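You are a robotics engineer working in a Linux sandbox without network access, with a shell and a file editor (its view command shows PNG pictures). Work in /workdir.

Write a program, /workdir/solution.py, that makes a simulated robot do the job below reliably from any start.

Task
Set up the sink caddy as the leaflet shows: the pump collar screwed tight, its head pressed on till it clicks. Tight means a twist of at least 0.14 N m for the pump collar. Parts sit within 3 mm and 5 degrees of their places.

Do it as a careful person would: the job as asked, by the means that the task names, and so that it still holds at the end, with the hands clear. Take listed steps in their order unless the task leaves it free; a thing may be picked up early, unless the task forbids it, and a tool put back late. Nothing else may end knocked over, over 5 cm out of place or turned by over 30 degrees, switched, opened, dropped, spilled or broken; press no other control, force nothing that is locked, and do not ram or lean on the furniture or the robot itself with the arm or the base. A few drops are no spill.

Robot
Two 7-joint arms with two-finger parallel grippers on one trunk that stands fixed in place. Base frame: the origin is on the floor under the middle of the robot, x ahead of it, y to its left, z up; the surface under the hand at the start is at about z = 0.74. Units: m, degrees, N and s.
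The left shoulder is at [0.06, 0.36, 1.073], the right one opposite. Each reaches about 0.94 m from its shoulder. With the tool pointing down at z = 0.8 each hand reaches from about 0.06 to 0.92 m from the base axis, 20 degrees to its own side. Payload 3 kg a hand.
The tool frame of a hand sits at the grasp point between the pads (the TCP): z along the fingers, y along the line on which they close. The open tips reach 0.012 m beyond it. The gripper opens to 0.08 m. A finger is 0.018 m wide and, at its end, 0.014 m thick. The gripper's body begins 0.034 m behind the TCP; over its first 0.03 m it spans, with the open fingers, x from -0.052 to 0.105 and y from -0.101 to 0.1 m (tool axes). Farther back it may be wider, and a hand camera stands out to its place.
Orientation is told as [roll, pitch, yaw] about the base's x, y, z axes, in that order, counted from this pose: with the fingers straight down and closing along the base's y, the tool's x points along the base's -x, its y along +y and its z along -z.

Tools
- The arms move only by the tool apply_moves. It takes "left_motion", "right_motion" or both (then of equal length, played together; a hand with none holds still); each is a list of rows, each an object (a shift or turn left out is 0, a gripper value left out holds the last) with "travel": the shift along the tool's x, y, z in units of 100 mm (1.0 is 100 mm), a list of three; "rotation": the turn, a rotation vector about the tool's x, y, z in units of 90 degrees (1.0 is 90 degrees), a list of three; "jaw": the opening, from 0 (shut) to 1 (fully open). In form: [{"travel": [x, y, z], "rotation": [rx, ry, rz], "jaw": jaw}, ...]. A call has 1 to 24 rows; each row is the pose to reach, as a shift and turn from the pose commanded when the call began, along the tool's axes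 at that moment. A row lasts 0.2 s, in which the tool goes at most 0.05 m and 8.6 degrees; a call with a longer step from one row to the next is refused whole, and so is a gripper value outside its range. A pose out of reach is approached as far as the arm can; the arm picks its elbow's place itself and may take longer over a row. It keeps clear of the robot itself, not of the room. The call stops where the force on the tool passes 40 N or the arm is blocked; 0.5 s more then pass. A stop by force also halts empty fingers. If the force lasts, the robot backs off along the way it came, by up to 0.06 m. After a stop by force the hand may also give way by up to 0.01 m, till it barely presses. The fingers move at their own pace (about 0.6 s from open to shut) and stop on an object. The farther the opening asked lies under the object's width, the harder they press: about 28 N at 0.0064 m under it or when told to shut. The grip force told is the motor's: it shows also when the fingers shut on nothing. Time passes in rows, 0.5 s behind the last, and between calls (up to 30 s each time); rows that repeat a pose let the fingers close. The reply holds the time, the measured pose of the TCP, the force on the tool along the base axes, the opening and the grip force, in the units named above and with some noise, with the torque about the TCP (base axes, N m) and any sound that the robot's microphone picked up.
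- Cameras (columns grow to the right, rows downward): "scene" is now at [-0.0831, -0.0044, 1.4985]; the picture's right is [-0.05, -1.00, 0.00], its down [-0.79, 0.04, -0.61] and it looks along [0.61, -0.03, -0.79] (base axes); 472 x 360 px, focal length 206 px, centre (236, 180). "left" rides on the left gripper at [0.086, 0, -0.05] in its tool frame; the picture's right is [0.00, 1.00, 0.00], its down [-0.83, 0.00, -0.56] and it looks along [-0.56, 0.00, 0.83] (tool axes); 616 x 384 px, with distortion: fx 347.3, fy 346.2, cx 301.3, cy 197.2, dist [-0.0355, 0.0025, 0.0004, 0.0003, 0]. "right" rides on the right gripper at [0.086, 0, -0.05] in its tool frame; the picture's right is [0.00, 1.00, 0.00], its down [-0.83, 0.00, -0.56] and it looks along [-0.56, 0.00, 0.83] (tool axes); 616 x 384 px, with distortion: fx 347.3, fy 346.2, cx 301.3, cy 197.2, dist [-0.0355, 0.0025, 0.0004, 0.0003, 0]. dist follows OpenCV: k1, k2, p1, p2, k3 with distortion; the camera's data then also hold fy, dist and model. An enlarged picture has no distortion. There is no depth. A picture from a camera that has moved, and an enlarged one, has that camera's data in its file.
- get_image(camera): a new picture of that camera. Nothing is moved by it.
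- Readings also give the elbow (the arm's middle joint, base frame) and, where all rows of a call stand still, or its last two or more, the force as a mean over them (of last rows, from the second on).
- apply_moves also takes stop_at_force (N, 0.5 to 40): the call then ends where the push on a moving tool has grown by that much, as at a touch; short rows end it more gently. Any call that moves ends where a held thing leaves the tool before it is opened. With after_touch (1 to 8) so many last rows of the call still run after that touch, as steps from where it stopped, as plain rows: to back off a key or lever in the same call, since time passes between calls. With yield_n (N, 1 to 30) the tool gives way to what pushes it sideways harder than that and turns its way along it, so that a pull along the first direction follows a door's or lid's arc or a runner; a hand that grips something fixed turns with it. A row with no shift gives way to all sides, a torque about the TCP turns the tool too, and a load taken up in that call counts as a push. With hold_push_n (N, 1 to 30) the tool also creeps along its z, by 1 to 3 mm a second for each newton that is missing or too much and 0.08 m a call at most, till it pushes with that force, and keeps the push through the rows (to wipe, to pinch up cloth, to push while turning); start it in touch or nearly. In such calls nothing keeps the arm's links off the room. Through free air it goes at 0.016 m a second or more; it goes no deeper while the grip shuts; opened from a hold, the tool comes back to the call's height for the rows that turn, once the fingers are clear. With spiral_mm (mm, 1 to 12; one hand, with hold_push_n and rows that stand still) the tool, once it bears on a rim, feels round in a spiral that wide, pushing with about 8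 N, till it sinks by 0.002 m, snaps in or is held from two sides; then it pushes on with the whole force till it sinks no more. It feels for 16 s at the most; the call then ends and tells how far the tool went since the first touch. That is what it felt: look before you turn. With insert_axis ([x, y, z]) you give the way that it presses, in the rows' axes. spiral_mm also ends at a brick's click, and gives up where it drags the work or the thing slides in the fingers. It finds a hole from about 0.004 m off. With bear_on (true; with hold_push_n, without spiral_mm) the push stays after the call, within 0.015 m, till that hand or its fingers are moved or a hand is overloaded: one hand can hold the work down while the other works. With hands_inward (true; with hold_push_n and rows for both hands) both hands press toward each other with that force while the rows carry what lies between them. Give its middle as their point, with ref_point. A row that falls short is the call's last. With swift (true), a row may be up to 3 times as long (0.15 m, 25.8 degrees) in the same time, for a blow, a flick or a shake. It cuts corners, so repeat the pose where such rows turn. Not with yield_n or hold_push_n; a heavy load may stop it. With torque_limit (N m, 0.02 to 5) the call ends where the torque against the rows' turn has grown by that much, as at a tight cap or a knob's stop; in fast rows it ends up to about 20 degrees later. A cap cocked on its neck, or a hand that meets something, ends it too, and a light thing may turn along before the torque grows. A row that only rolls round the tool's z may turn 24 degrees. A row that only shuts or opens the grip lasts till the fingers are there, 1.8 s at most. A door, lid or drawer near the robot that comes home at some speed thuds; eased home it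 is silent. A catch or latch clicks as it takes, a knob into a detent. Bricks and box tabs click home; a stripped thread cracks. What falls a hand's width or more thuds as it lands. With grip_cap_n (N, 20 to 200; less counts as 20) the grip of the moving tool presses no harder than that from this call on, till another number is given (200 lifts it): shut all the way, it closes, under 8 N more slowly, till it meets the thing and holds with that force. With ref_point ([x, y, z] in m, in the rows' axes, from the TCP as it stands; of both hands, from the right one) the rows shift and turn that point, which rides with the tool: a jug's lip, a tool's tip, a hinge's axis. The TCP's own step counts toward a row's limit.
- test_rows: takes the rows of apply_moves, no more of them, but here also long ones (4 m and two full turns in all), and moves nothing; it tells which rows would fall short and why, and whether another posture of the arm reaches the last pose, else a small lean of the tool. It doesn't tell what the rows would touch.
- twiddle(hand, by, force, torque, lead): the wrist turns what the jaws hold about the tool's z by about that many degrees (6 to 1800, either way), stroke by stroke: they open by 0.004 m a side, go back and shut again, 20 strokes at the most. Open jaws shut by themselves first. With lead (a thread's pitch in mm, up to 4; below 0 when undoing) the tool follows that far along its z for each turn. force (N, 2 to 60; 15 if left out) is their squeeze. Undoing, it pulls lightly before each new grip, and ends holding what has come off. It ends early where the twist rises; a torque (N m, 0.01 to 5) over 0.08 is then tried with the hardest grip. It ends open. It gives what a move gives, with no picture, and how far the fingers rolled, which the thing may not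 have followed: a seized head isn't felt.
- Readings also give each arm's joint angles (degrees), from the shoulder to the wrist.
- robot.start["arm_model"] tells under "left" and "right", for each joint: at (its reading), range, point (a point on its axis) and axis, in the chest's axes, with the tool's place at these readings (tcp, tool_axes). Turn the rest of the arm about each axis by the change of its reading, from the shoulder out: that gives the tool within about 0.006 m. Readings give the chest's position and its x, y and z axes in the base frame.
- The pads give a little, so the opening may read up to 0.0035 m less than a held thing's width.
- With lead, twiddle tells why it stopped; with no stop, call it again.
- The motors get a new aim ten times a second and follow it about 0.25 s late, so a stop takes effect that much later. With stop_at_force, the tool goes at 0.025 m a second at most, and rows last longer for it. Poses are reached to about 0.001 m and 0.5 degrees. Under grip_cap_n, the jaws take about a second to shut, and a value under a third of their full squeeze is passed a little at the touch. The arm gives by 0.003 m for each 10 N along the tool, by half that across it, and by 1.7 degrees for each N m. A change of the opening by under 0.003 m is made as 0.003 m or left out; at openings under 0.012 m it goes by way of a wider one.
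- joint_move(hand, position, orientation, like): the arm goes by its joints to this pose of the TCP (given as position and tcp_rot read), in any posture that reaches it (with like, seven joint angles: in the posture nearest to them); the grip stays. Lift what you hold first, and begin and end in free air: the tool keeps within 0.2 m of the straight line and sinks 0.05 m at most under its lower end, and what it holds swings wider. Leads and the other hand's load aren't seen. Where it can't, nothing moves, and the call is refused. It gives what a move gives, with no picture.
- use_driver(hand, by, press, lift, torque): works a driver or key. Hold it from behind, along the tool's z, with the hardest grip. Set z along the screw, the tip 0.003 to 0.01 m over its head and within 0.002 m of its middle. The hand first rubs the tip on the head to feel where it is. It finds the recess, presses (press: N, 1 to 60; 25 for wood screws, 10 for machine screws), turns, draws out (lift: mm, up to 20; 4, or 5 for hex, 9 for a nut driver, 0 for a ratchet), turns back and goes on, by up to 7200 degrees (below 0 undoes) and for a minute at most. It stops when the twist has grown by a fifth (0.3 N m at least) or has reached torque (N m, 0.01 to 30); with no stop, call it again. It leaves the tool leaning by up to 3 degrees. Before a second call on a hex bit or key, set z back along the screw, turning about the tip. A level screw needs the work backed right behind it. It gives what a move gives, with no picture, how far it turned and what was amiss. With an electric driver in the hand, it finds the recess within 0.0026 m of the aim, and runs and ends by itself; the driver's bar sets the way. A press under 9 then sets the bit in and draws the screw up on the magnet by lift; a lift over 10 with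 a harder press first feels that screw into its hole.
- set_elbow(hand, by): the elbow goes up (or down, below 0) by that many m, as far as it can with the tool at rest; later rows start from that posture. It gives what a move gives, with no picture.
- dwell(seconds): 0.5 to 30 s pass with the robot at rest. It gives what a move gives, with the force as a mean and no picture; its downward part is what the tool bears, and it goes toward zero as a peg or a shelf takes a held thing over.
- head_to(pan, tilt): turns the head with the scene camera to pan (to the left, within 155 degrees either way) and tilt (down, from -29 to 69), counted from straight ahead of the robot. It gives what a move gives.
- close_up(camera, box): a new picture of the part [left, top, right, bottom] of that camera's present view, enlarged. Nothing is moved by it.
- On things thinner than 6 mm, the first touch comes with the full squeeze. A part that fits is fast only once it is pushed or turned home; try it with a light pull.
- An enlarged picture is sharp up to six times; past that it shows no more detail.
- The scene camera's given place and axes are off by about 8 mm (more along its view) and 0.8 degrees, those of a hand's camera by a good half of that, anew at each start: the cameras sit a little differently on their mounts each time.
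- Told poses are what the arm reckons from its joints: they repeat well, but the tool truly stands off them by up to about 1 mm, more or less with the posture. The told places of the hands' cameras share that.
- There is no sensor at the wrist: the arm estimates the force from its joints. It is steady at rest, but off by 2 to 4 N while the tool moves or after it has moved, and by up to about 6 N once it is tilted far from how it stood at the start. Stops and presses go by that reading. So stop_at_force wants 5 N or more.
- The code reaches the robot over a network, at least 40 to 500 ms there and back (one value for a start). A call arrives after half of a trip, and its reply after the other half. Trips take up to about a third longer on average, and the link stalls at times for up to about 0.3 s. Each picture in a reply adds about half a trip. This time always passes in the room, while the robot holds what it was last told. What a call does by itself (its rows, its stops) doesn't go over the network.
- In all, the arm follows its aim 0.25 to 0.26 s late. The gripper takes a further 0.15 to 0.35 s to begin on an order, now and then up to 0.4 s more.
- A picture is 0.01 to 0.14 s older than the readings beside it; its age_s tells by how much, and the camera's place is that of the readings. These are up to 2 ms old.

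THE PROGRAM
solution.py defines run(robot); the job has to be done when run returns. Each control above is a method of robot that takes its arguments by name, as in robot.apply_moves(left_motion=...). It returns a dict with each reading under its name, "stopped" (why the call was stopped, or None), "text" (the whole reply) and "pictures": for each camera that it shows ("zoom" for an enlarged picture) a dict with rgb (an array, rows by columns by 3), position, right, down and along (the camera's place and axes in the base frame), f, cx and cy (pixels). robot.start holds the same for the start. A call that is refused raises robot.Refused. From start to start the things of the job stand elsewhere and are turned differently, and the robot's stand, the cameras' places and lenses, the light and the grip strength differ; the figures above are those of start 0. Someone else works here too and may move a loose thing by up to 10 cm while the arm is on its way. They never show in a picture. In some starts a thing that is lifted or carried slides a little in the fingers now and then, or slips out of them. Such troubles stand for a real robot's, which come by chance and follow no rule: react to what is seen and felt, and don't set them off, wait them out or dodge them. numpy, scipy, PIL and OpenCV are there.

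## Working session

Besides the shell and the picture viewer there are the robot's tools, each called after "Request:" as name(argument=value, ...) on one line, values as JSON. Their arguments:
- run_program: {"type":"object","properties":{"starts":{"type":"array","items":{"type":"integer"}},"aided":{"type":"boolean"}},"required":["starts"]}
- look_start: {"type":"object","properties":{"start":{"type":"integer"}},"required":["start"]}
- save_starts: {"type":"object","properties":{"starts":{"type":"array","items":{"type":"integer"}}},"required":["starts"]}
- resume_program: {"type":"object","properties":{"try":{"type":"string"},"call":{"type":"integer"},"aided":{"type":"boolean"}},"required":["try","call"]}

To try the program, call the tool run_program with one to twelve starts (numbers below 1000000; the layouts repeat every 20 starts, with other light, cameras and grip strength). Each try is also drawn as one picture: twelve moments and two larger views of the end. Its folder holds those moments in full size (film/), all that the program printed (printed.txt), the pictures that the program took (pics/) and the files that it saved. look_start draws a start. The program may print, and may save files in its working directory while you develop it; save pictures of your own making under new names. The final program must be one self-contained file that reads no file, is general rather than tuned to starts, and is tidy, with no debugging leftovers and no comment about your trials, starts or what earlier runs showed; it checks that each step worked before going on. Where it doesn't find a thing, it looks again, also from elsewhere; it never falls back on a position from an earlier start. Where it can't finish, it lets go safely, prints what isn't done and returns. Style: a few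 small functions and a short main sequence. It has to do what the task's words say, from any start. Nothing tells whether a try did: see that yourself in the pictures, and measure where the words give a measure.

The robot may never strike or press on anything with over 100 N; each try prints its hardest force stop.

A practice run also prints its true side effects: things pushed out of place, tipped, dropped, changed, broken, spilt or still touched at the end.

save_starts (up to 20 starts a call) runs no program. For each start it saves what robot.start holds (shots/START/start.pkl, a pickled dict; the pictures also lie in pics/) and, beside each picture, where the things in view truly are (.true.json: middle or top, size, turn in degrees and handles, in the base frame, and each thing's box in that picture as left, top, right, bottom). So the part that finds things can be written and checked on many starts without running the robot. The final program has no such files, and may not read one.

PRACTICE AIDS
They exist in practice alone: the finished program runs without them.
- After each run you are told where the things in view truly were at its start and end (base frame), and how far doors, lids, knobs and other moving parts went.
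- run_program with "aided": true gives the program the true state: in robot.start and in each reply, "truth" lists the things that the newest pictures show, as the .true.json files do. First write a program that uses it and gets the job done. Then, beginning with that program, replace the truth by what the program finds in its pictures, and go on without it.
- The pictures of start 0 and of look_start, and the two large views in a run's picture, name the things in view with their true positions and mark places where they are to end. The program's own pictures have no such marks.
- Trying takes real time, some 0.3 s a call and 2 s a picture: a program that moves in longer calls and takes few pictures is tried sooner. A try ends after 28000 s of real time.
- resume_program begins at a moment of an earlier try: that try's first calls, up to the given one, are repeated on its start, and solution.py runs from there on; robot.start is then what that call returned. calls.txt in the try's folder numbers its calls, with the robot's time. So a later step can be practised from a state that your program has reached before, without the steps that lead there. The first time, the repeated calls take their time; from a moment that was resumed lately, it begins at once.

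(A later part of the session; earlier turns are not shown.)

```bash
cd /workdir && ls && wc -l src/*.py dev/hooks.py && cat build.sh && cat src/a_geometry.py src/b_models.py
```

```text
__pycache__
bak
build.sh
dev
pics
runs
shots
solution.py
src
start0
  247 src/a_geometry.py
   46 src/b_models.py
  251 src/c_vision.py
  265 src/d_arms.py
   87 src/e_finding.py
  141 src/f_planning.py
  133 src/g_looking.py
  164 src/h_actions.py
   14 src/z_main.py
   72 dev/hooks.py
 1420 total
#!/bin/sh
cd /workdir
if [ "$1" = final ]; then cat src/[a-z]_*.py > solution.py; else cat src/[a-y]_*.py ${1:-src/z_main.py} dev/hooks.py > solution.py; fi
python3 -m py_compile solution.py
"""Set up the sink caddy as its leaflet shows.

Every thing is a small solid model.  The models are found in the pictures by colour and outline, and the same models
serve to plan grasps and paths that touch nothing else.  Lengths are in metres (model sizes in mm), angles in degrees.
"""
import cv2
import numpy as np
from numpy.linalg import inv, norm
from scipy.sparse.csgraph import dijkstra
from scipy.spatial.transform import Rotation

X, Y, Z = np.eye(3)
TABLE_Z = 0.74
RANDOM = np.random.default_rng(0)


class Trouble(Exception):
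    """A step did not work."""


# ------------------------------------------------------------------ poses (4 x 4 matrices, or stacks of them)

def pose(place=(0, 0, 0), turn=(0, 0, 0)):
    """The pose with this place and this rotation vector."""
    place, turn = np.broadcast_arrays(np.array(place, float), np.array(turn, float))
    T = np.tile(np.eye(4), place.shape[:-1] + (1, 1))
    T[..., :3, :3] = Rotation.from_rotvec(np.radians(turn).reshape(-1, 3)).as_matrix().reshape(place.shape + (3,))
    T[..., :3, 3] = place
    return T


def turned(axis, angles):
    return pose(turn=np.multiply.outer(angles, axis))


def frame(place, z, y):
    """The pose at this place whose z axis is z and whose y axis is as near to y as can be."""
    z = unit(z)
    x = unit(np.cross(y, z))
    T = pose(np.asarray(place) + 0 * x)
    T[..., :3, :3] = np.stack(np.broadcast_arrays(x, np.cross(z, x), z), -1)
    return T


def circle(count):
    angles = (np.arange(count) + 0.5) * 2 * np.pi / count
    return np.c_[np.cos(angles), np.sin(angles), 0 * angles]


def unit(v):
    return v / np.maximum(norm(v, axis=-1, keepdims=True), 1e-12)


def turn_of(T):
    R = T[..., :3, :3]
    return Rotation.from_matrix(R.reshape(-1, 3, 3)).as_rotvec(degrees=True).reshape(R.shape[:-1])


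def carry(T, points):
    return points @ np.swapaxes(T[..., :3, :3], -1, -2) + T[..., None, :3, 3]


def every(*stacks):
    """All products of one pose from each stack."""
    out = np.eye(4)[None]
    for stack in stacks:
        out = (out[:, None] @ np.reshape(stack, (1, -1, 4, 4))).reshape(-1, 4, 4)
    return out


def between(A, B, shares):
    """Poses on the straight way from A to B."""
    step = inv(A) @ B
    return A @ pose(np.outer(shares, step[:3, 3]), np.outer(shares, turn_of(step)))


def gap(A, B):
    """Distance and angle between two poses."""
    step = inv(A) @ B
    return norm(step[..., :3, 3], axis=-1), norm(turn_of(step), axis=-1)


def lean(T):
    return np.degrees(np.arccos(np.clip(T[..., 2, 2], -1, 1)))


# ------------------------------------------------------------------ solid models

# Colours as log(red / green), log(green / blue) and log brightness, less the table's, and the tolerances of these.
COLOURS = {"white": (-0.11, -0.22, 0.1, 0.06, 0.08, 0.45), "black": (-0.05, -0.2, -1.3, 0.15, 0.2, 0.45),
           "slate": (-0.14, -0.28, -0.75, 0.06, 0.08, 0.5), "steel": (-0.12, -0.24, -0.1, 0.07, 0.1, 0.6),
           "amber": (0.42, 0.38, -0.85, 0.15, 0.25, 0.5), "pink": (0.42, -0.11, -0.35, 0.12, 0.1, 0.5),
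           "maroon": (0.42, -0.17, -0.95, 0.15, 0.1, 0.45), "walnut": (0.11, -0.05, -0.6, 0.07, 0.1, 0.35),
           "wood": (0.09, 0.15, -0.35, 0.06, 0.11, 0.45), "bristle": (-0.03, 0.05, -0.3, 0.05, 0.08, 0.5),
           "paper": (-0.11, -0.24, 0.05, 0.06, 0.08, 0.4), "chrome": (0, 0, -0.5, 0.15, 0.25, 0.6),
           "table": (0, 0, 0, 0.05, 0.07, 0.45), None: (9, 9, 9, 1, 1, 1)}
VIEWS = np.array([(np.sqrt(1 - z * z) * np.cos(2.4 * k), np.sqrt(1 - z * z) * np.sin(2.4 * k), z)
                  for k, z in enumerate(np.linspace(-1, 1, 150))], np.float32)


def box(low, high, colour=None, bevel=0.0, at=np.eye(4)):
    low, high = np.array([low, high]) / 1000
    return dict(T=at @ pose((low + high) / 2), half=(high - low) / 2, slope=0.0, round=False,
                bevel=bevel / 1000, colour=colour)


def rod(a, b, radius, colour=None, bevel=0.0, end_radius=None):
    """A cylinder or cone from a to b; a bare number stands for that height on the z axis."""
    a, b = [np.array(p if np.ndim(p) else (0, 0, p)) / 1000 for p in (a, b)]
    ra, rb, length = radius / 1000, (end_radius or radius) / 1000, norm(b - a)
    return dict(T=frame((a + b) / 2, b - a, (0.3, 0.8, 0.5)), half=np.array([ra + rb, ra + rb, length]) / 2,
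                slope=(rb - ra) / length, round=True, bevel=bevel / 1000, colour=colour)


def lathe(profile, colour):
    """Cones along the z axis through these (height, radius) points."""
    return [rod(z0, z1, r0, colour, end_radius=r1) for (z0, r0), (z1, r1) in zip(profile, profile[1:])]


class Shape:
    """Boxes and rods joined, less the cuts, which are open upward.  Pieces without a colour have no outline."""

    def __init__(self, solids, cuts=()):
        self.pieces, self.solids = list(solids) + list(cuts), len(solids)
        T, half, self.slope, self.round, self.bevel = [
            np.array([p[key] for p in self.pieces], np.float32) for key in ("T", "half", "slope", "round", "bevel")]
        self.into, self.core = inv(T)[:, :3].transpose(1, 0, 2), (half - self.bevel[:, None]).T
        corners = carry(T, half[:, None] * (np.indices((2, 2, 2)).reshape(3, -1).T * 2 - 1))[:self.solids]
        self.low, self.high = corners.min((0, 1)), corners.max((0, 1))
        self.middle, self.radius = (self.low + self.high) / 2, norm(self.high - self.low) / 2
        self.memo = {}

    def piece_distances(self, points):
        local = self.into[..., :3] @ points.reshape(-1, 3).T.astype(np.float32) + self.into[..., 3:]
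        q = np.abs(local) - self.core[..., None]
        k = self.round > 0
        radii = self.core[0, k, None] + self.slope[k, None] * np.clip(local[2, k], -self.core[2, k, None], self.core[2, k, None])
        q[0, k] = np.hypot(local[0, k], local[1, k]) - radii
        q[1, k] = -1
        q[2, self.solids:] = -local[2, self.solids:] - self.core[2, self.solids:, None]
        return np.sqrt((np.maximum(q, 0) ** 2).sum(0)) + np.minimum(q.max(0), 0) - self.bevel[:, None]

    def distance(self, points):
        """Signed distance of points from the surface."""
        d = self.piece_distances(points)
        return np.maximum(d[:self.solids].min(0), -d[self.solids:].min(0, initial=1)).reshape(points.shape[:-1])

    def normals(self, points):
        return unit(np.stack([self.distance(points + e) - self.distance(points - e) for e in np.eye(3) * 2e-4], -1))

    def surface(self, step):
        """Points all over the surface, about a step apart."""
        if step not in self.memo:
            axes = [np.linspace(a - 0.6 * step, b + 0.6 * step, int((b - a) / step) + 3) for a, b in zip(self.low, self.high)]
            points = np.stack(np.meshgrid(*axes), -1).reshape(-1, 3)
            points = points[np.abs(self.distance(points) - 0.45 * step) < 0.6 * step]
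            for _ in range(4):
                points = points - self.normals(points) * self.distance(points)[:, None]
            self.memo[step] = points[np.abs(self.distance(points)) < 5e-4].astype(np.float32)
        return self.memo[step]

    def skeleton(self):
        """Points, tangents and radii of the lines round which the outline can run."""
        if "skeleton" not in self.memo:
            step, lines = max(0.0015, self.radius / 50), []
            for piece in filter(lambda piece: piece["colour"], self.pieces):
                T, bevel = piece["T"], piece["bevel"]
                for points, tangents, radii in piece_lines(piece["half"] - bevel, piece["slope"], piece["round"], step):
                    lines.append(np.c_[carry(T, points), (tangents + 0 * points) @ T[:3, :3].T, radii + bevel + 0 * points[:, 0]])
            lines = np.vstack(lines)
            ring = carry(frame(lines[:, :3], lines[:, 3:6], (0.3, 0.8, 0.5)), circle(24) * 5e-4)
            inside = (self.distance(ring) < 0).mean(1)
            self.memo["skeleton"] = lines[(lines[:, 6] > 0) | (np.abs(inside - 0.5) > 0.07) & (np.abs(inside - 0.5) < 0.45)]
        lines = self.memo["skeleton"]
        return lines[:, :3], lines[:, 3:6], lines[:, 6:]

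    def in_line(self, points, eye):
        """Whether the shape comes near any line from a point to the eye."""
        rays = unit(eye - points)
        return (norm(np.cross(self.middle - points, rays), axis=1) < self.radius).any()

    def blocks(self, points, eye, depth=2e-4):
        """Whether the shape stands between each point and the eye."""
        rays = unit(eye - points)
        middle = ((self.middle - points) * rays).sum(1)
        first = np.maximum(middle - self.radius, 0.001)
        last = np.minimum(middle + self.radius, norm(eye - points, axis=1))
        near = (last > first) & (norm(points + middle[:, None] * rays - self.middle, axis=1) < self.radius)
        along = first[near, None] + (last - first)[near, None] * np.linspace(0, 1, 28) ** 2
        hit = np.zeros(len(points), bool)
        hit[near] = self.distance(points[near, None] + along[..., None] * rays[near, None]).min(1, initial=1) < -depth
        return hit

    def outline(self, eye):
        """Points and tangents of the edges and the silhouette that are seen from the eye."""
        points, tangents, radii = self.skeleton()
        out, thick = unit(np.cross(tangents, eye - points)) * radii, radii[:, 0] > 0
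        points, tangents = np.r_[points + out, (points - out)[thick]], np.r_[tangents, tangents[thick]]
        keep = (np.abs(self.distance(points)) < 2e-4) & (norm(np.cross(tangents, unit(eye - points)), axis=1) > 0.3)
        points, tangents = points[keep], tangents[keep]
        keep = ~self.blocks(points, eye)
        return points[keep], tangents[keep]

    def hulls(self):
        """For each solid piece, but for a slab that others may lie on, points that enclose it."""
        corners = np.indices((2, 2, 2)).reshape(3, -1).T * 2 - 1
        rims = np.r_[circle(12) + Z, circle(12) - Z]
        return [carry(p["T"], (rims if p["round"] else corners) * (p["half"] + 0.001))
                for p in self.pieces[:self.solids] if p["colour"] != "walnut"]

    def skin(self):
        """Points of the surface in no order, each with its colour, that colour's tolerance and its normal."""
        if "skin" not in self.memo:
            points = RANDOM.permutation(self.surface(max(0.0015, self.radius / 25)))
            colours = [COLOURS[self.pieces[k]["colour"]] for k in np.abs(self.piece_distances(points)).argmin(0)]
            self.memo["skin"] = np.c_[points, colours, self.normals(points)]
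        return self.memo["skin"]

    def templates(self, views):
        """A table with, at least for these VIEWS, samples of the outline (point, tangent) and of the skin."""
        table, skin = self.memo.setdefault("templates", np.zeros((len(VIEWS), 96, 15), np.float32)), self.skin()
        for view in np.unique(views[table[views, 0, -1] == 0]):
            eye = self.middle + 0.45 * VIEWS[view]
            outline = np.hstack(self.outline(eye))
            facing = skin[skin[:, 9:] @ VIEWS[view] > RANDOM.uniform(0.2, 1, len(skin))][:250]
            facing = facing[~self.blocks(facing[:, :3], eye), :9]
            table[view] = np.c_[np.resize(RANDOM.permutation(outline), (96, 6)), np.resize(facing, (96, 9))] + 1e-9
        return table


def piece_lines(core, slope, is_round, step):
    """The edges of a box, or the rims and the axis of a rod, as (points, tangents, radii)."""
    def span(half):
        count = int(2 * half / step)
        return (np.arange(count) + 0.5) / max(count, 1) * 2 * half - half

    if is_round:
        yield np.outer(span(core[2]), Z), Z, core[0] + slope * span(core[2])
        for z in (-core[2], core[2]):
            radius = core[0] + slope * z
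            spokes = circle(int(2 * np.pi * radius / step) + 6)
            yield spokes * radius + z * Z, np.cross(Z, spokes), 0.0
    else:
        for axis in range(3):
            for signs in ((0, 1, 1), (0, 1, -1), (0, -1, 1), (0, -1, -1)):
                yield np.outer(span(core[axis]), np.eye(3)[axis]) + core * np.roll(signs, axis), np.eye(3)[axis], 0.0



# ------------------------------------------------------------------ the things (origins at the bottom middle)

PALM = Shape([box((-20, -102, -70), (20, 102, -34), bevel=3), box((-26, -103, -125), (26, 103, -60), bevel=5),
              box((-53, -17, -80), (-20, 17, -43)), box((71, -14, -81), (109, 14, -46), bevel=8),
              rod((25, 0, -93), (85, 0, -68), 8), rod(-150, -100, 45), box((-40, -89, -150), (40, 89, -107), bevel=10)])
FINGER = Shape([box((-9, 0, -8), (9, 14.5, 12)), box((-10, 5, -22), (10, 21, -8)), box((-11, 10, -36), (11, 26, -20))])

TIPS = Shape([box((8, 49.5 * side - 2.25 + 2.25 * side, -6), (9, 49.5 * side + 2.25 + 2.25 * side, 9.5), "white") for side in (-1, 1)]
             + [box((7, 44 * side - 5.5, -6), (8, 44 * side + 5.5, 9.5), "black") for side in (-1, 1)])

SHEET = pose((0, -0.0965, 0), (-30, 0, 0))
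RAIL_PATH = [(x * side, 0, z) for side in (-1, 1) for x, z in ((90, 0), (90, 116), (87.3, 126), (80, 133.3), (70, 136))[::-side]]
SHAPES = {
    "mast": Shape([rod((-120, 0, 700), (-120, 0, 1450), 45), rod((-110, 0, 1400), (-110, 0, 1600), 100)]),
    "unknown": Shape([box((250, -800, 740), (1200, 700, 900)), box((700, -400, 740), (1200, 300, 1010))]),
    "leaflet": Shape([box((-210, 0, 0), (210, 2, 306), "paper", at=SHEET), box((-208, -20, 0), (208, 95, 110)),
                      box((-208, 2, 0), (208, 30, 300), at=SHEET), box((-208, 30, 0), (208, 95, 250))]),
    "board": Shape([box((-200, -90, 0), (200, 90, 12), "walnut", 1), rod((60, 30, 12), (60, 30, 98), 11.5, "wood")]
                   + [box((x - 12, 58, 12), (x + 12, 82, 31), "wood") for x in (-170, 10)], [rod((60, 30, 80), (60, 30, 98), 8, "black")]),
    "caddy": Shape([box((-125, -65, 0), (125, 65, 34), "slate")],
                   [box((-106, -37, 14), (-54, 15, 34), "slate"), box((-20.3, -58, 14), (20.3, 34, 34), "slate"),
                    rod((80, -11, 14), (80, -11, 34), 28, "slate")] + [rod((x, 50, 10), (x, 50, 34), 4.4, "slate") for x in (-90, 90)]),
    "bottle": Shape([box((-25, -25, 0), (25, 25, 85), "amber", 4), rod(84, 99, 12, "amber")], [rod(85, 99, 8.7, "black")]),
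    "collar": Shape(lathe([(-70.8, 3.1), (-18, 3.1), (-10.3, 7), (1, 7)], "white")
                    + [rod(0, 17.5, 16.5, "black"), rod(17, 29.5, 6.8, "black"), rod(29, 40.2, 4, "black")]),
    "head": Shape([rod(0, 20.5, 12.4, "chrome"), rod(20.5, 22, 12.4, "steel", end_radius=11), box((-3.8, -42.3, 13), (3.8, -10, 20.3), "steel", 1.3)]),
    "grid": Shape([box((-19, -44, 0), (19, 44, 6), "white")] + [box((-19, y - 1.5, 0), (19, y + 1.5, 42), "white") for y in (-42.5, 42.5)],
                  [box((-12, y - 2, 1), (12, y + 2, 6), "black") for y in range(-30, 31, 12)]),
    "scourer": Shape([box((-15, -34, 0), (7.5, 34, 90), "pink", 2.3), box((7.5, -34, 0), (15, 34, 90), "maroon", 2.3)]),
    "cup": Shape([rod(0, 38, 27, "white")], [rod(6, 38, 23.8, "white")]),
    "brush": Shape(lathe([(0, 21.5), (28, 19.5)], "bristle")
                   + lathe([(28, 20), (31, 21.2), (38, 21.3), (43, 11), (56, 15), (68, 14.8), (76, 8.7)], "wood")),
    "rail": Shape([rod(a, b, 4, "chrome") for a, b in zip(RAIL_PATH, RAIL_PATH[1:])]),
}

STANDING, ON_SIDE, UPENDED = [(0, 0, 0)], [(90, 0, 0), (-90, 0, 0), (0, 90, 0), (0, -90, 0)], [(180, 0, 0)]
FURNITURE = ("caddy", "board", "leaflet")

# The colour by which each thing is sought, and the ways it may rest (as rotation vectors; the likelier, the more often).
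SOUGHT = {"caddy": ("slate", STANDING), "board": ("walnut", STANDING), "leaflet": ("paper", STANDING),
          "scourer": ("pink", 3 * STANDING + ON_SIDE), "bottle": ("amber", STANDING + ON_SIDE[:1]),
          "cup": ("white", 3 * STANDING + ON_SIDE[:1] + UPENDED), "grid": ("white", 8 * STANDING + ON_SIDE + UPENDED),
          "brush": ("wood", STANDING + ON_SIDE[:1]), "collar": ("black", ON_SIDE[:1]),
          "head": ("steel", 8 * STANDING + ON_SIDE[2:] + UPENDED), "rail": ("chrome", ON_SIDE[:1])}
```

```bash
cd /workdir && cat src/c_vision.py
```

```text
# ------------------------------------------------------------------ pictures

OPPONENTS = np.array([(1, -1, 0), (0, 1, -1), (1 / 3, 1 / 3, 1 / 3)], np.float32)


class Slack:
    """A small unknown shift and turn of a pose, with the size to be expected of it."""

    def __init__(self, spread, base=np.eye(4)):
        self.spread, self.offset, self.base, self.T = np.array(spread, float), np.zeros(6), base, base

    def add(self, step):
        self.offset = self.offset + step
        self.T = pose(self.offset[:3], self.offset[3:]) @ self.base


FIXED = (1e-6,) * 6
LOOSE = (0.02, 0.02, 0.02, 20, 20, 20)
LEVEL = (0.02, 0.02, 0.0005, 0.1, 0.1, 20)
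MOUNT = (0.01, 0.01, 0.01, 1, 1, 1)
DRIFT = (0.001, 0.001, 0.001, 0.08, 0.08, 0.08)


class Mount(Slack):
    """How a camera sits on its hand, and what the table looks like in it."""
    table_colour = np.zeros(3, np.float32)


class Picture:
    """A picture from a hand's camera, with the solids (shape, pose) of the robot that may hide something in it.

    The hand stands off its told pose by a drift that differs with the arm's posture.
    """

    def __init__(self, data, tool, mount, drift, screens=()):
        self.data, self.tool, self.mount, self.drift, self.screens, self.memo = data, tool, mount, drift, list(screens), {}
        self.focal = np.float32([data["f"], data.get("fy", data["f"])])
        self.centre = np.float32([data["cx"], data["cy"]]) - 0.5
        self.bend = np.float32(data.get("dist", (0, 0)))
        self.size = np.array(data["rgb"].shape[1::-1])
        self.log = np.log(data["rgb"].astype(np.float32) + 15)
        self.cover(())

    @property
    def camera(self):
        return self.tool @ self.drift.T @ self.mount.T

    def from_hand(self):
        """The same picture with the tool's frame for a world."""
        return Picture(self.data, np.eye(4), self.mount, Slack(FIXED))

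    def pixels(self, points):
        seen = carry(inv(self.camera).astype(np.float32), points.reshape(-1, 3).astype(np.float32))
        return self.project(*seen.T).reshape(points.shape[:-1] + (2,))

    def project(self, x, y, z):
        x, y = x / np.maximum(z, 1e-3), y / np.maximum(z, 1e-3)
        square = np.minimum(x * x + y * y, 4)
        bend = 1 + square * (self.bend[0] + self.bend[1] * square)
        return np.stack([x * bend * self.focal[0] + self.centre[0], y * bend * self.focal[1] + self.centre[1]], -1)

    def shows(self, points, border=3):
        pixels = self.pixels(points)
        return ((pixels > border) & (pixels < self.size - 1 - border)).all(-1)

    def pixel_size(self, point):
        return max(carry(inv(self.camera), point)[0, 2], 0.03) / self.focal[0]

    def blurred(self, sigma):
        sigma = 0.7 * 1.5 ** max(0, round(np.log(sigma / 0.7) / np.log(1.5)))
        if sigma not in self.memo:
            self.memo[sigma] = cv2.GaussianBlur(self.log, (0, 0), sigma)
        return self.memo[sigma]

    def colours(self, sigma):
        """The picture's colours as in COLOURS."""
        return cv2.transform(self.blurred(sigma), OPPONENTS) - self.mount.table_colour

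    def cover(self, solids):
        """Leave these solids and the robot out of the features from now on."""
        self.mask, self.covered = np.pad(np.ones(self.size[::-1] - 4, np.float32), 2), {}
        for shape, T in self.screens + list(solids):
            for hull in shape.hulls():
                points = carry(T, hull)
                pixels = self.pixels(points[carry(inv(self.camera), points)[:, 2] > 0.01])
                if len(pixels) > 3:
                    cv2.fillConvexPoly(self.mask, cv2.convexHull(pixels.round().astype(np.int32)), 0)

    def features(self, sigma):
        """The edges' doubled directions, spread by sigma, and the colours; each with the mask as a last channel."""
        if "edges" not in self.memo:
            dx, dy = [cv2.Sobel(self.colours(0.7) * np.float32([2.5, 2, 1]), -1, k, 1 - k, scale=1 / 8) for k in (1, 0)]
            xx, yy, xy = [(a * b).sum(2) for a, b in ((dx, dx), (dy, dy), (dx, dy))]
            self.memo["edges"] = np.dstack([yy - xx, -2 * xy]) / (xx + yy + 0.05 ** 2)[..., None]
        if sigma not in self.covered:
            mask = self.mask[..., None]
            edges = cv2.GaussianBlur(self.memo["edges"] * mask, (0, 0), sigma) * mask * np.float32(min(np.hypot(1, sigma / 2), 2.3))
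            self.covered[sigma] = np.dstack([edges, self.mask]), np.dstack([self.colours(sigma / 2), self.mask])
        return self.covered[sigma]

    def hidden(self, points, others=()):
        return ~self.shows(points) | hidden(points, self.camera[:3, 3], self.screens + list(others))


def hidden(points, eye, solids):
    out = np.zeros(len(points), bool)
    for shape, T in solids:
        if shape.in_line(carry(inv(T), points), carry(inv(T), eye)[0]):
            out |= shape.blocks(carry(inv(T), points), carry(inv(T), eye)[0], -0.0008)
    return out


def sample(layer, pixels):
    rows = pixels.reshape(-1, pixels.shape[-2], 2)
    return np.concatenate([cv2.remap(layer, rows[k:k + 30000], None, cv2.INTER_LINEAR, borderMode=cv2.BORDER_REPLICATE)
                           for k in range(0, len(rows), 30000)]).reshape(pixels.shape[:-1] + (-1,))


# ------------------------------------------------------------------ fitting a model's outline to the edges in pictures

def match_edges(picture, shape, T, reach, others):
    """For the outline's points: their places, the directions across, the offsets to the best edge and its strength."""
    eye = picture.camera[:3, 3]
    points, tangents = shape.outline(carry(inv(T), eye)[0])
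    points, tangents = carry(T, points), tangents @ T[:3, :3].T
    seen = ~picture.hidden(points, others)
    if seen.sum() < 8:
        return np.zeros((0, 3)), np.zeros((0, 3)), np.zeros(0), np.zeros(0)
    points, tangents = points[seen], tangents[seen]
    pixel = picture.pixel_size(points.mean(0))
    step, across = max(reach / 8, 0.6 * pixel, 0.00012), unit(np.cross(tangents, points - eye))
    offsets = np.arange(-int(reach / step) - 3, int(reach / step) + 4) * step
    strips = points[:, None, None] + offsets[:, None] * across[:, None, None] \
        + np.array([-2.5, 0, 2.5])[:, None, None] * step * tangents[:, None, None]
    strips = sample(picture.blurred(0.7 * step / pixel), picture.pixels(strips))
    slopes = strips[:, :, 2:] - strips[:, :, :-2]
    slopes = np.concatenate([slopes, 2 * (slopes - slopes.mean(-1, keepdims=True))], -1)
    sharp = np.maximum(norm(slopes.mean(1), axis=-1) - 0.7 * norm(slopes.std(1), axis=-1), 0)
    left, middle, right, offsets = sharp[:, :-2], sharp[:, 1:-1], sharp[:, 2:], offsets[2:-2]
    strength = middle ** 2 / (middle ** 2 + 0.09 ** 2) * ((middle >= left) & (middle >= right))
    best = np.arange(len(points)), (strength * np.exp(-0.7 * (offsets / offsets[-1]) ** 2)).argmax(1)
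    fraction = 0.5 * (right - left)[best] / np.maximum((2 * middle - left - right)[best], 1e-6)
    return points, across, offsets[best[1]] + np.clip(fraction, -0.5, 0.5) * step, strength[best]


class Guess:
    """A model at a pose, the pictures that show it, and how far it may shift along and turn about the given axes."""

    def __init__(self, shape, T, pictures, give=FIXED, axes=np.eye(4)):
        self.shape, self.T, self.pictures, self.slack, self.axes, self.score = shape, T, pictures, Slack(give), axes, 0.0

    @property
    def pivot(self):
        return frame(carry(self.T, self.shape.middle)[0], self.axes[:3, 2], self.axes[:3, 1])

    def equations(self, slacks, reach, others):
        """For each point of the outline: how the slacks move it, how far off its edge lies and how strong that is."""
        out = [np.zeros((0, 6 * len(slacks) + 2))]
        for picture in self.pictures:
            points, across, offsets, strengths = match_edges(picture, self.shape, self.T, reach, others)
            own, of_camera = levers(self.pivot, points, across), levers(picture.tool, points, -across)
            out.append(np.column_stack([own if slack is self.slack else of_camera * (slack in (picture.mount, picture.drift))
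                                        for slack in slacks] + [offsets, strengths]))
        return np.vstack(out)


def adjust(guesses, others=(), reach=0.005, free=None):
    """Move the guesses till their outlines lie on the edges; each one's score tells how much of its outline does.

    The slacks in free (if not given, the drifts of the pictures) are fitted too.
    """
    free = [picture.drift for guess in guesses for picture in guess.pictures] if free is None else free
    slacks, finest = [guess.slack for guess in guesses] + list(dict.fromkeys(free)), 0.0007
    spread = np.concatenate([slack.spread for slack in slacks])
    for reach in np.r_[reach, np.geomspace(reach, finest, 2 + int(2 * np.log2(reach / finest)))]:
        parts = [guess.equations(slacks, reach, list(others) + [(g.shape, g.T) for g in guesses if g is not guess]) for guess in guesses]
        rows, (offsets, strengths) = np.vstack(parts)[:, :-2], np.vstack(parts)[:, -2:].T
        step, pull = np.zeros(len(spread)), np.concatenate([slack.offset for slack in slacks]) / spread ** 2
        for scale in reach * np.array([0.7, 0.5, 0.35, 0.3]):
            weighted = rows.T * strengths / (1 + ((offsets - rows @ step) / scale) ** 2) ** 2 / (25 * scale ** 2)
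            step = np.linalg.solve(weighted @ rows + np.diag(spread ** -2), weighted @ offsets - pull)
        for slack, shift in zip(slacks, step.reshape(-1, 6)):
            slack.add(shift)
        for guess, shift, part in zip(guesses, step.reshape(-1, 6), parts):
            guess.T = guess.pivot @ pose(shift[:3], shift[3:]) @ inv(guess.pivot) @ guess.T
            guess.score = (part[:, -1] * np.exp(-((part[:, -2] - part[:, :-2] @ step) / 0.0008) ** 2)).sum() / (len(part) + 10)
    return guesses


def fit(shape, T, pictures, others=(), reach=0.005, give=LOOSE, free=None):
    """The pose and the score of a single guess, once it is adjusted."""
    guess, = adjust([Guess(shape, T, pictures, give)], others, reach, free)
    return guess.T, guess.score


def levers(axes, points, directions):
    """How far points move along the directions for each shift along and turn about the axes."""
    directions = directions @ axes[:3, :3]
    return np.c_[directions, np.radians(np.cross(carry(inv(axes), points), directions))]


# ------------------------------------------------------------------ searching for a model in pictures

def likeness(shape, poses, pictures, blur, count=96):
    """How well the model's outline and colours agree with the pictures, for each of the poses."""
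    total, seen = np.zeros(len(poses)), np.zeros(len(poses))
    middles = (poses @ np.r_[shape.middle, 1])[:, :3]
    for picture in pictures:
        pixel = picture.pixel_size(np.median(middles, 0))
        shown = np.flatnonzero(picture.shows(middles, -shape.radius / pixel / 2))
        if not len(shown):
            continue
        T = (inv(picture.camera) @ poses[shown]).astype(np.float32)[:, :3]
        views = (np.einsum("nij,ni->nj", T[..., :3], T @ np.float32([*shape.middle, 1])) @ VIEWS.T).argmin(1)
        sampled = shape.templates(views)[views, :count].transpose(0, 2, 1)
        (x, y, z), (tx, ty, tz), skin = [(T[..., :3] @ sampled[:, k:k + 3] + T[..., 3:] * (k != 3)).transpose(1, 0, 2) for k in (0, 3, 6)]
        edges, colours = picture.features(2 ** round(np.log2(max(blur / pixel, 1))))
        edges, colours = sample(edges, picture.project(x, y, z)), sample(colours, picture.project(*skin[..., ::2]))
        u, v = tx * z - x * tz, ty * z - y * tz
        along = (edges[..., 0] * (u * u - v * v) + edges[..., 1] * 2 * u * v) / (u * u + v * v + 1e-9)
        misfit = (((colours[..., :3].transpose(0, 2, 1) - sampled[:, 9:12, ::2]) / sampled[:, 12:, ::2]) ** 2).sum(1)
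        total[shown] += along.mean(1) + 0.6 * (colours[..., 3] * (1 / (1 + (misfit / 4) ** 2) - 0.5)).mean(1)
        seen[shown] += edges[..., 2].mean(1)
    return total / (seen + 0.5)


def search(shape, seeds, pictures, settle, doubt, blur, tilt):
    """The best few distinct poses that grow from the seeds; settle sets poses down on what lies under them."""
    poses = seeds[np.argsort(-likeness(shape, seeds, pictures, blur, 16))[:len(seeds) // 8]]
    poses = poses[np.argsort(doubt(poses) - likeness(shape, poses, pictures, blur, 48))[:600]]
    poses = poses[distinct(shape, poses, 60)]
    for size in blur * np.geomspace(1, 0.25, 7):
        shifts = RANDOM.normal(size=(len(poses), 24, 6)) * RANDOM.uniform(0.2, 1.5, (len(poses), 24, 1)) * size
        shifts[:, 0] = 0
        middles = carry(poses, shape.middle[None])
        turns = np.degrees(shifts[..., 3:] / shape.radius) * (1.5 * tilt, 1.5 * tilt, 1.5)
        tries = settle((pose(middles + shifts[..., :3], turns) @ pose(-middles) @ poses[:, None]).reshape(-1, 4, 4))
        scores = (likeness(shape, tries, pictures, size, 64) - doubt(tries)).reshape(len(poses), -1)
        order = np.argsort(-scores.max(1))[:max(6, int(0.65 * len(poses)))]
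        poses = tries.reshape(len(poses), -1, 4, 4)[order, scores.argmax(1)[order]]
    return poses[distinct(shape, poses, 4)]


def distinct(shape, poses, count):
    """Numbers of the first poses that differ from all before them."""
    marks, left, out = carry(poses, shape.middle + np.r_[np.eye(3), -np.eye(3)] * (shape.high - shape.low) / 2), np.arange(len(poses)), []
    while len(left) and len(out) < count:
        out.append(left[0])
        left = left[norm(marks[left] - marks[left[0]], axis=-1).max(1) > 0.3 * shape.radius]
    return out
```

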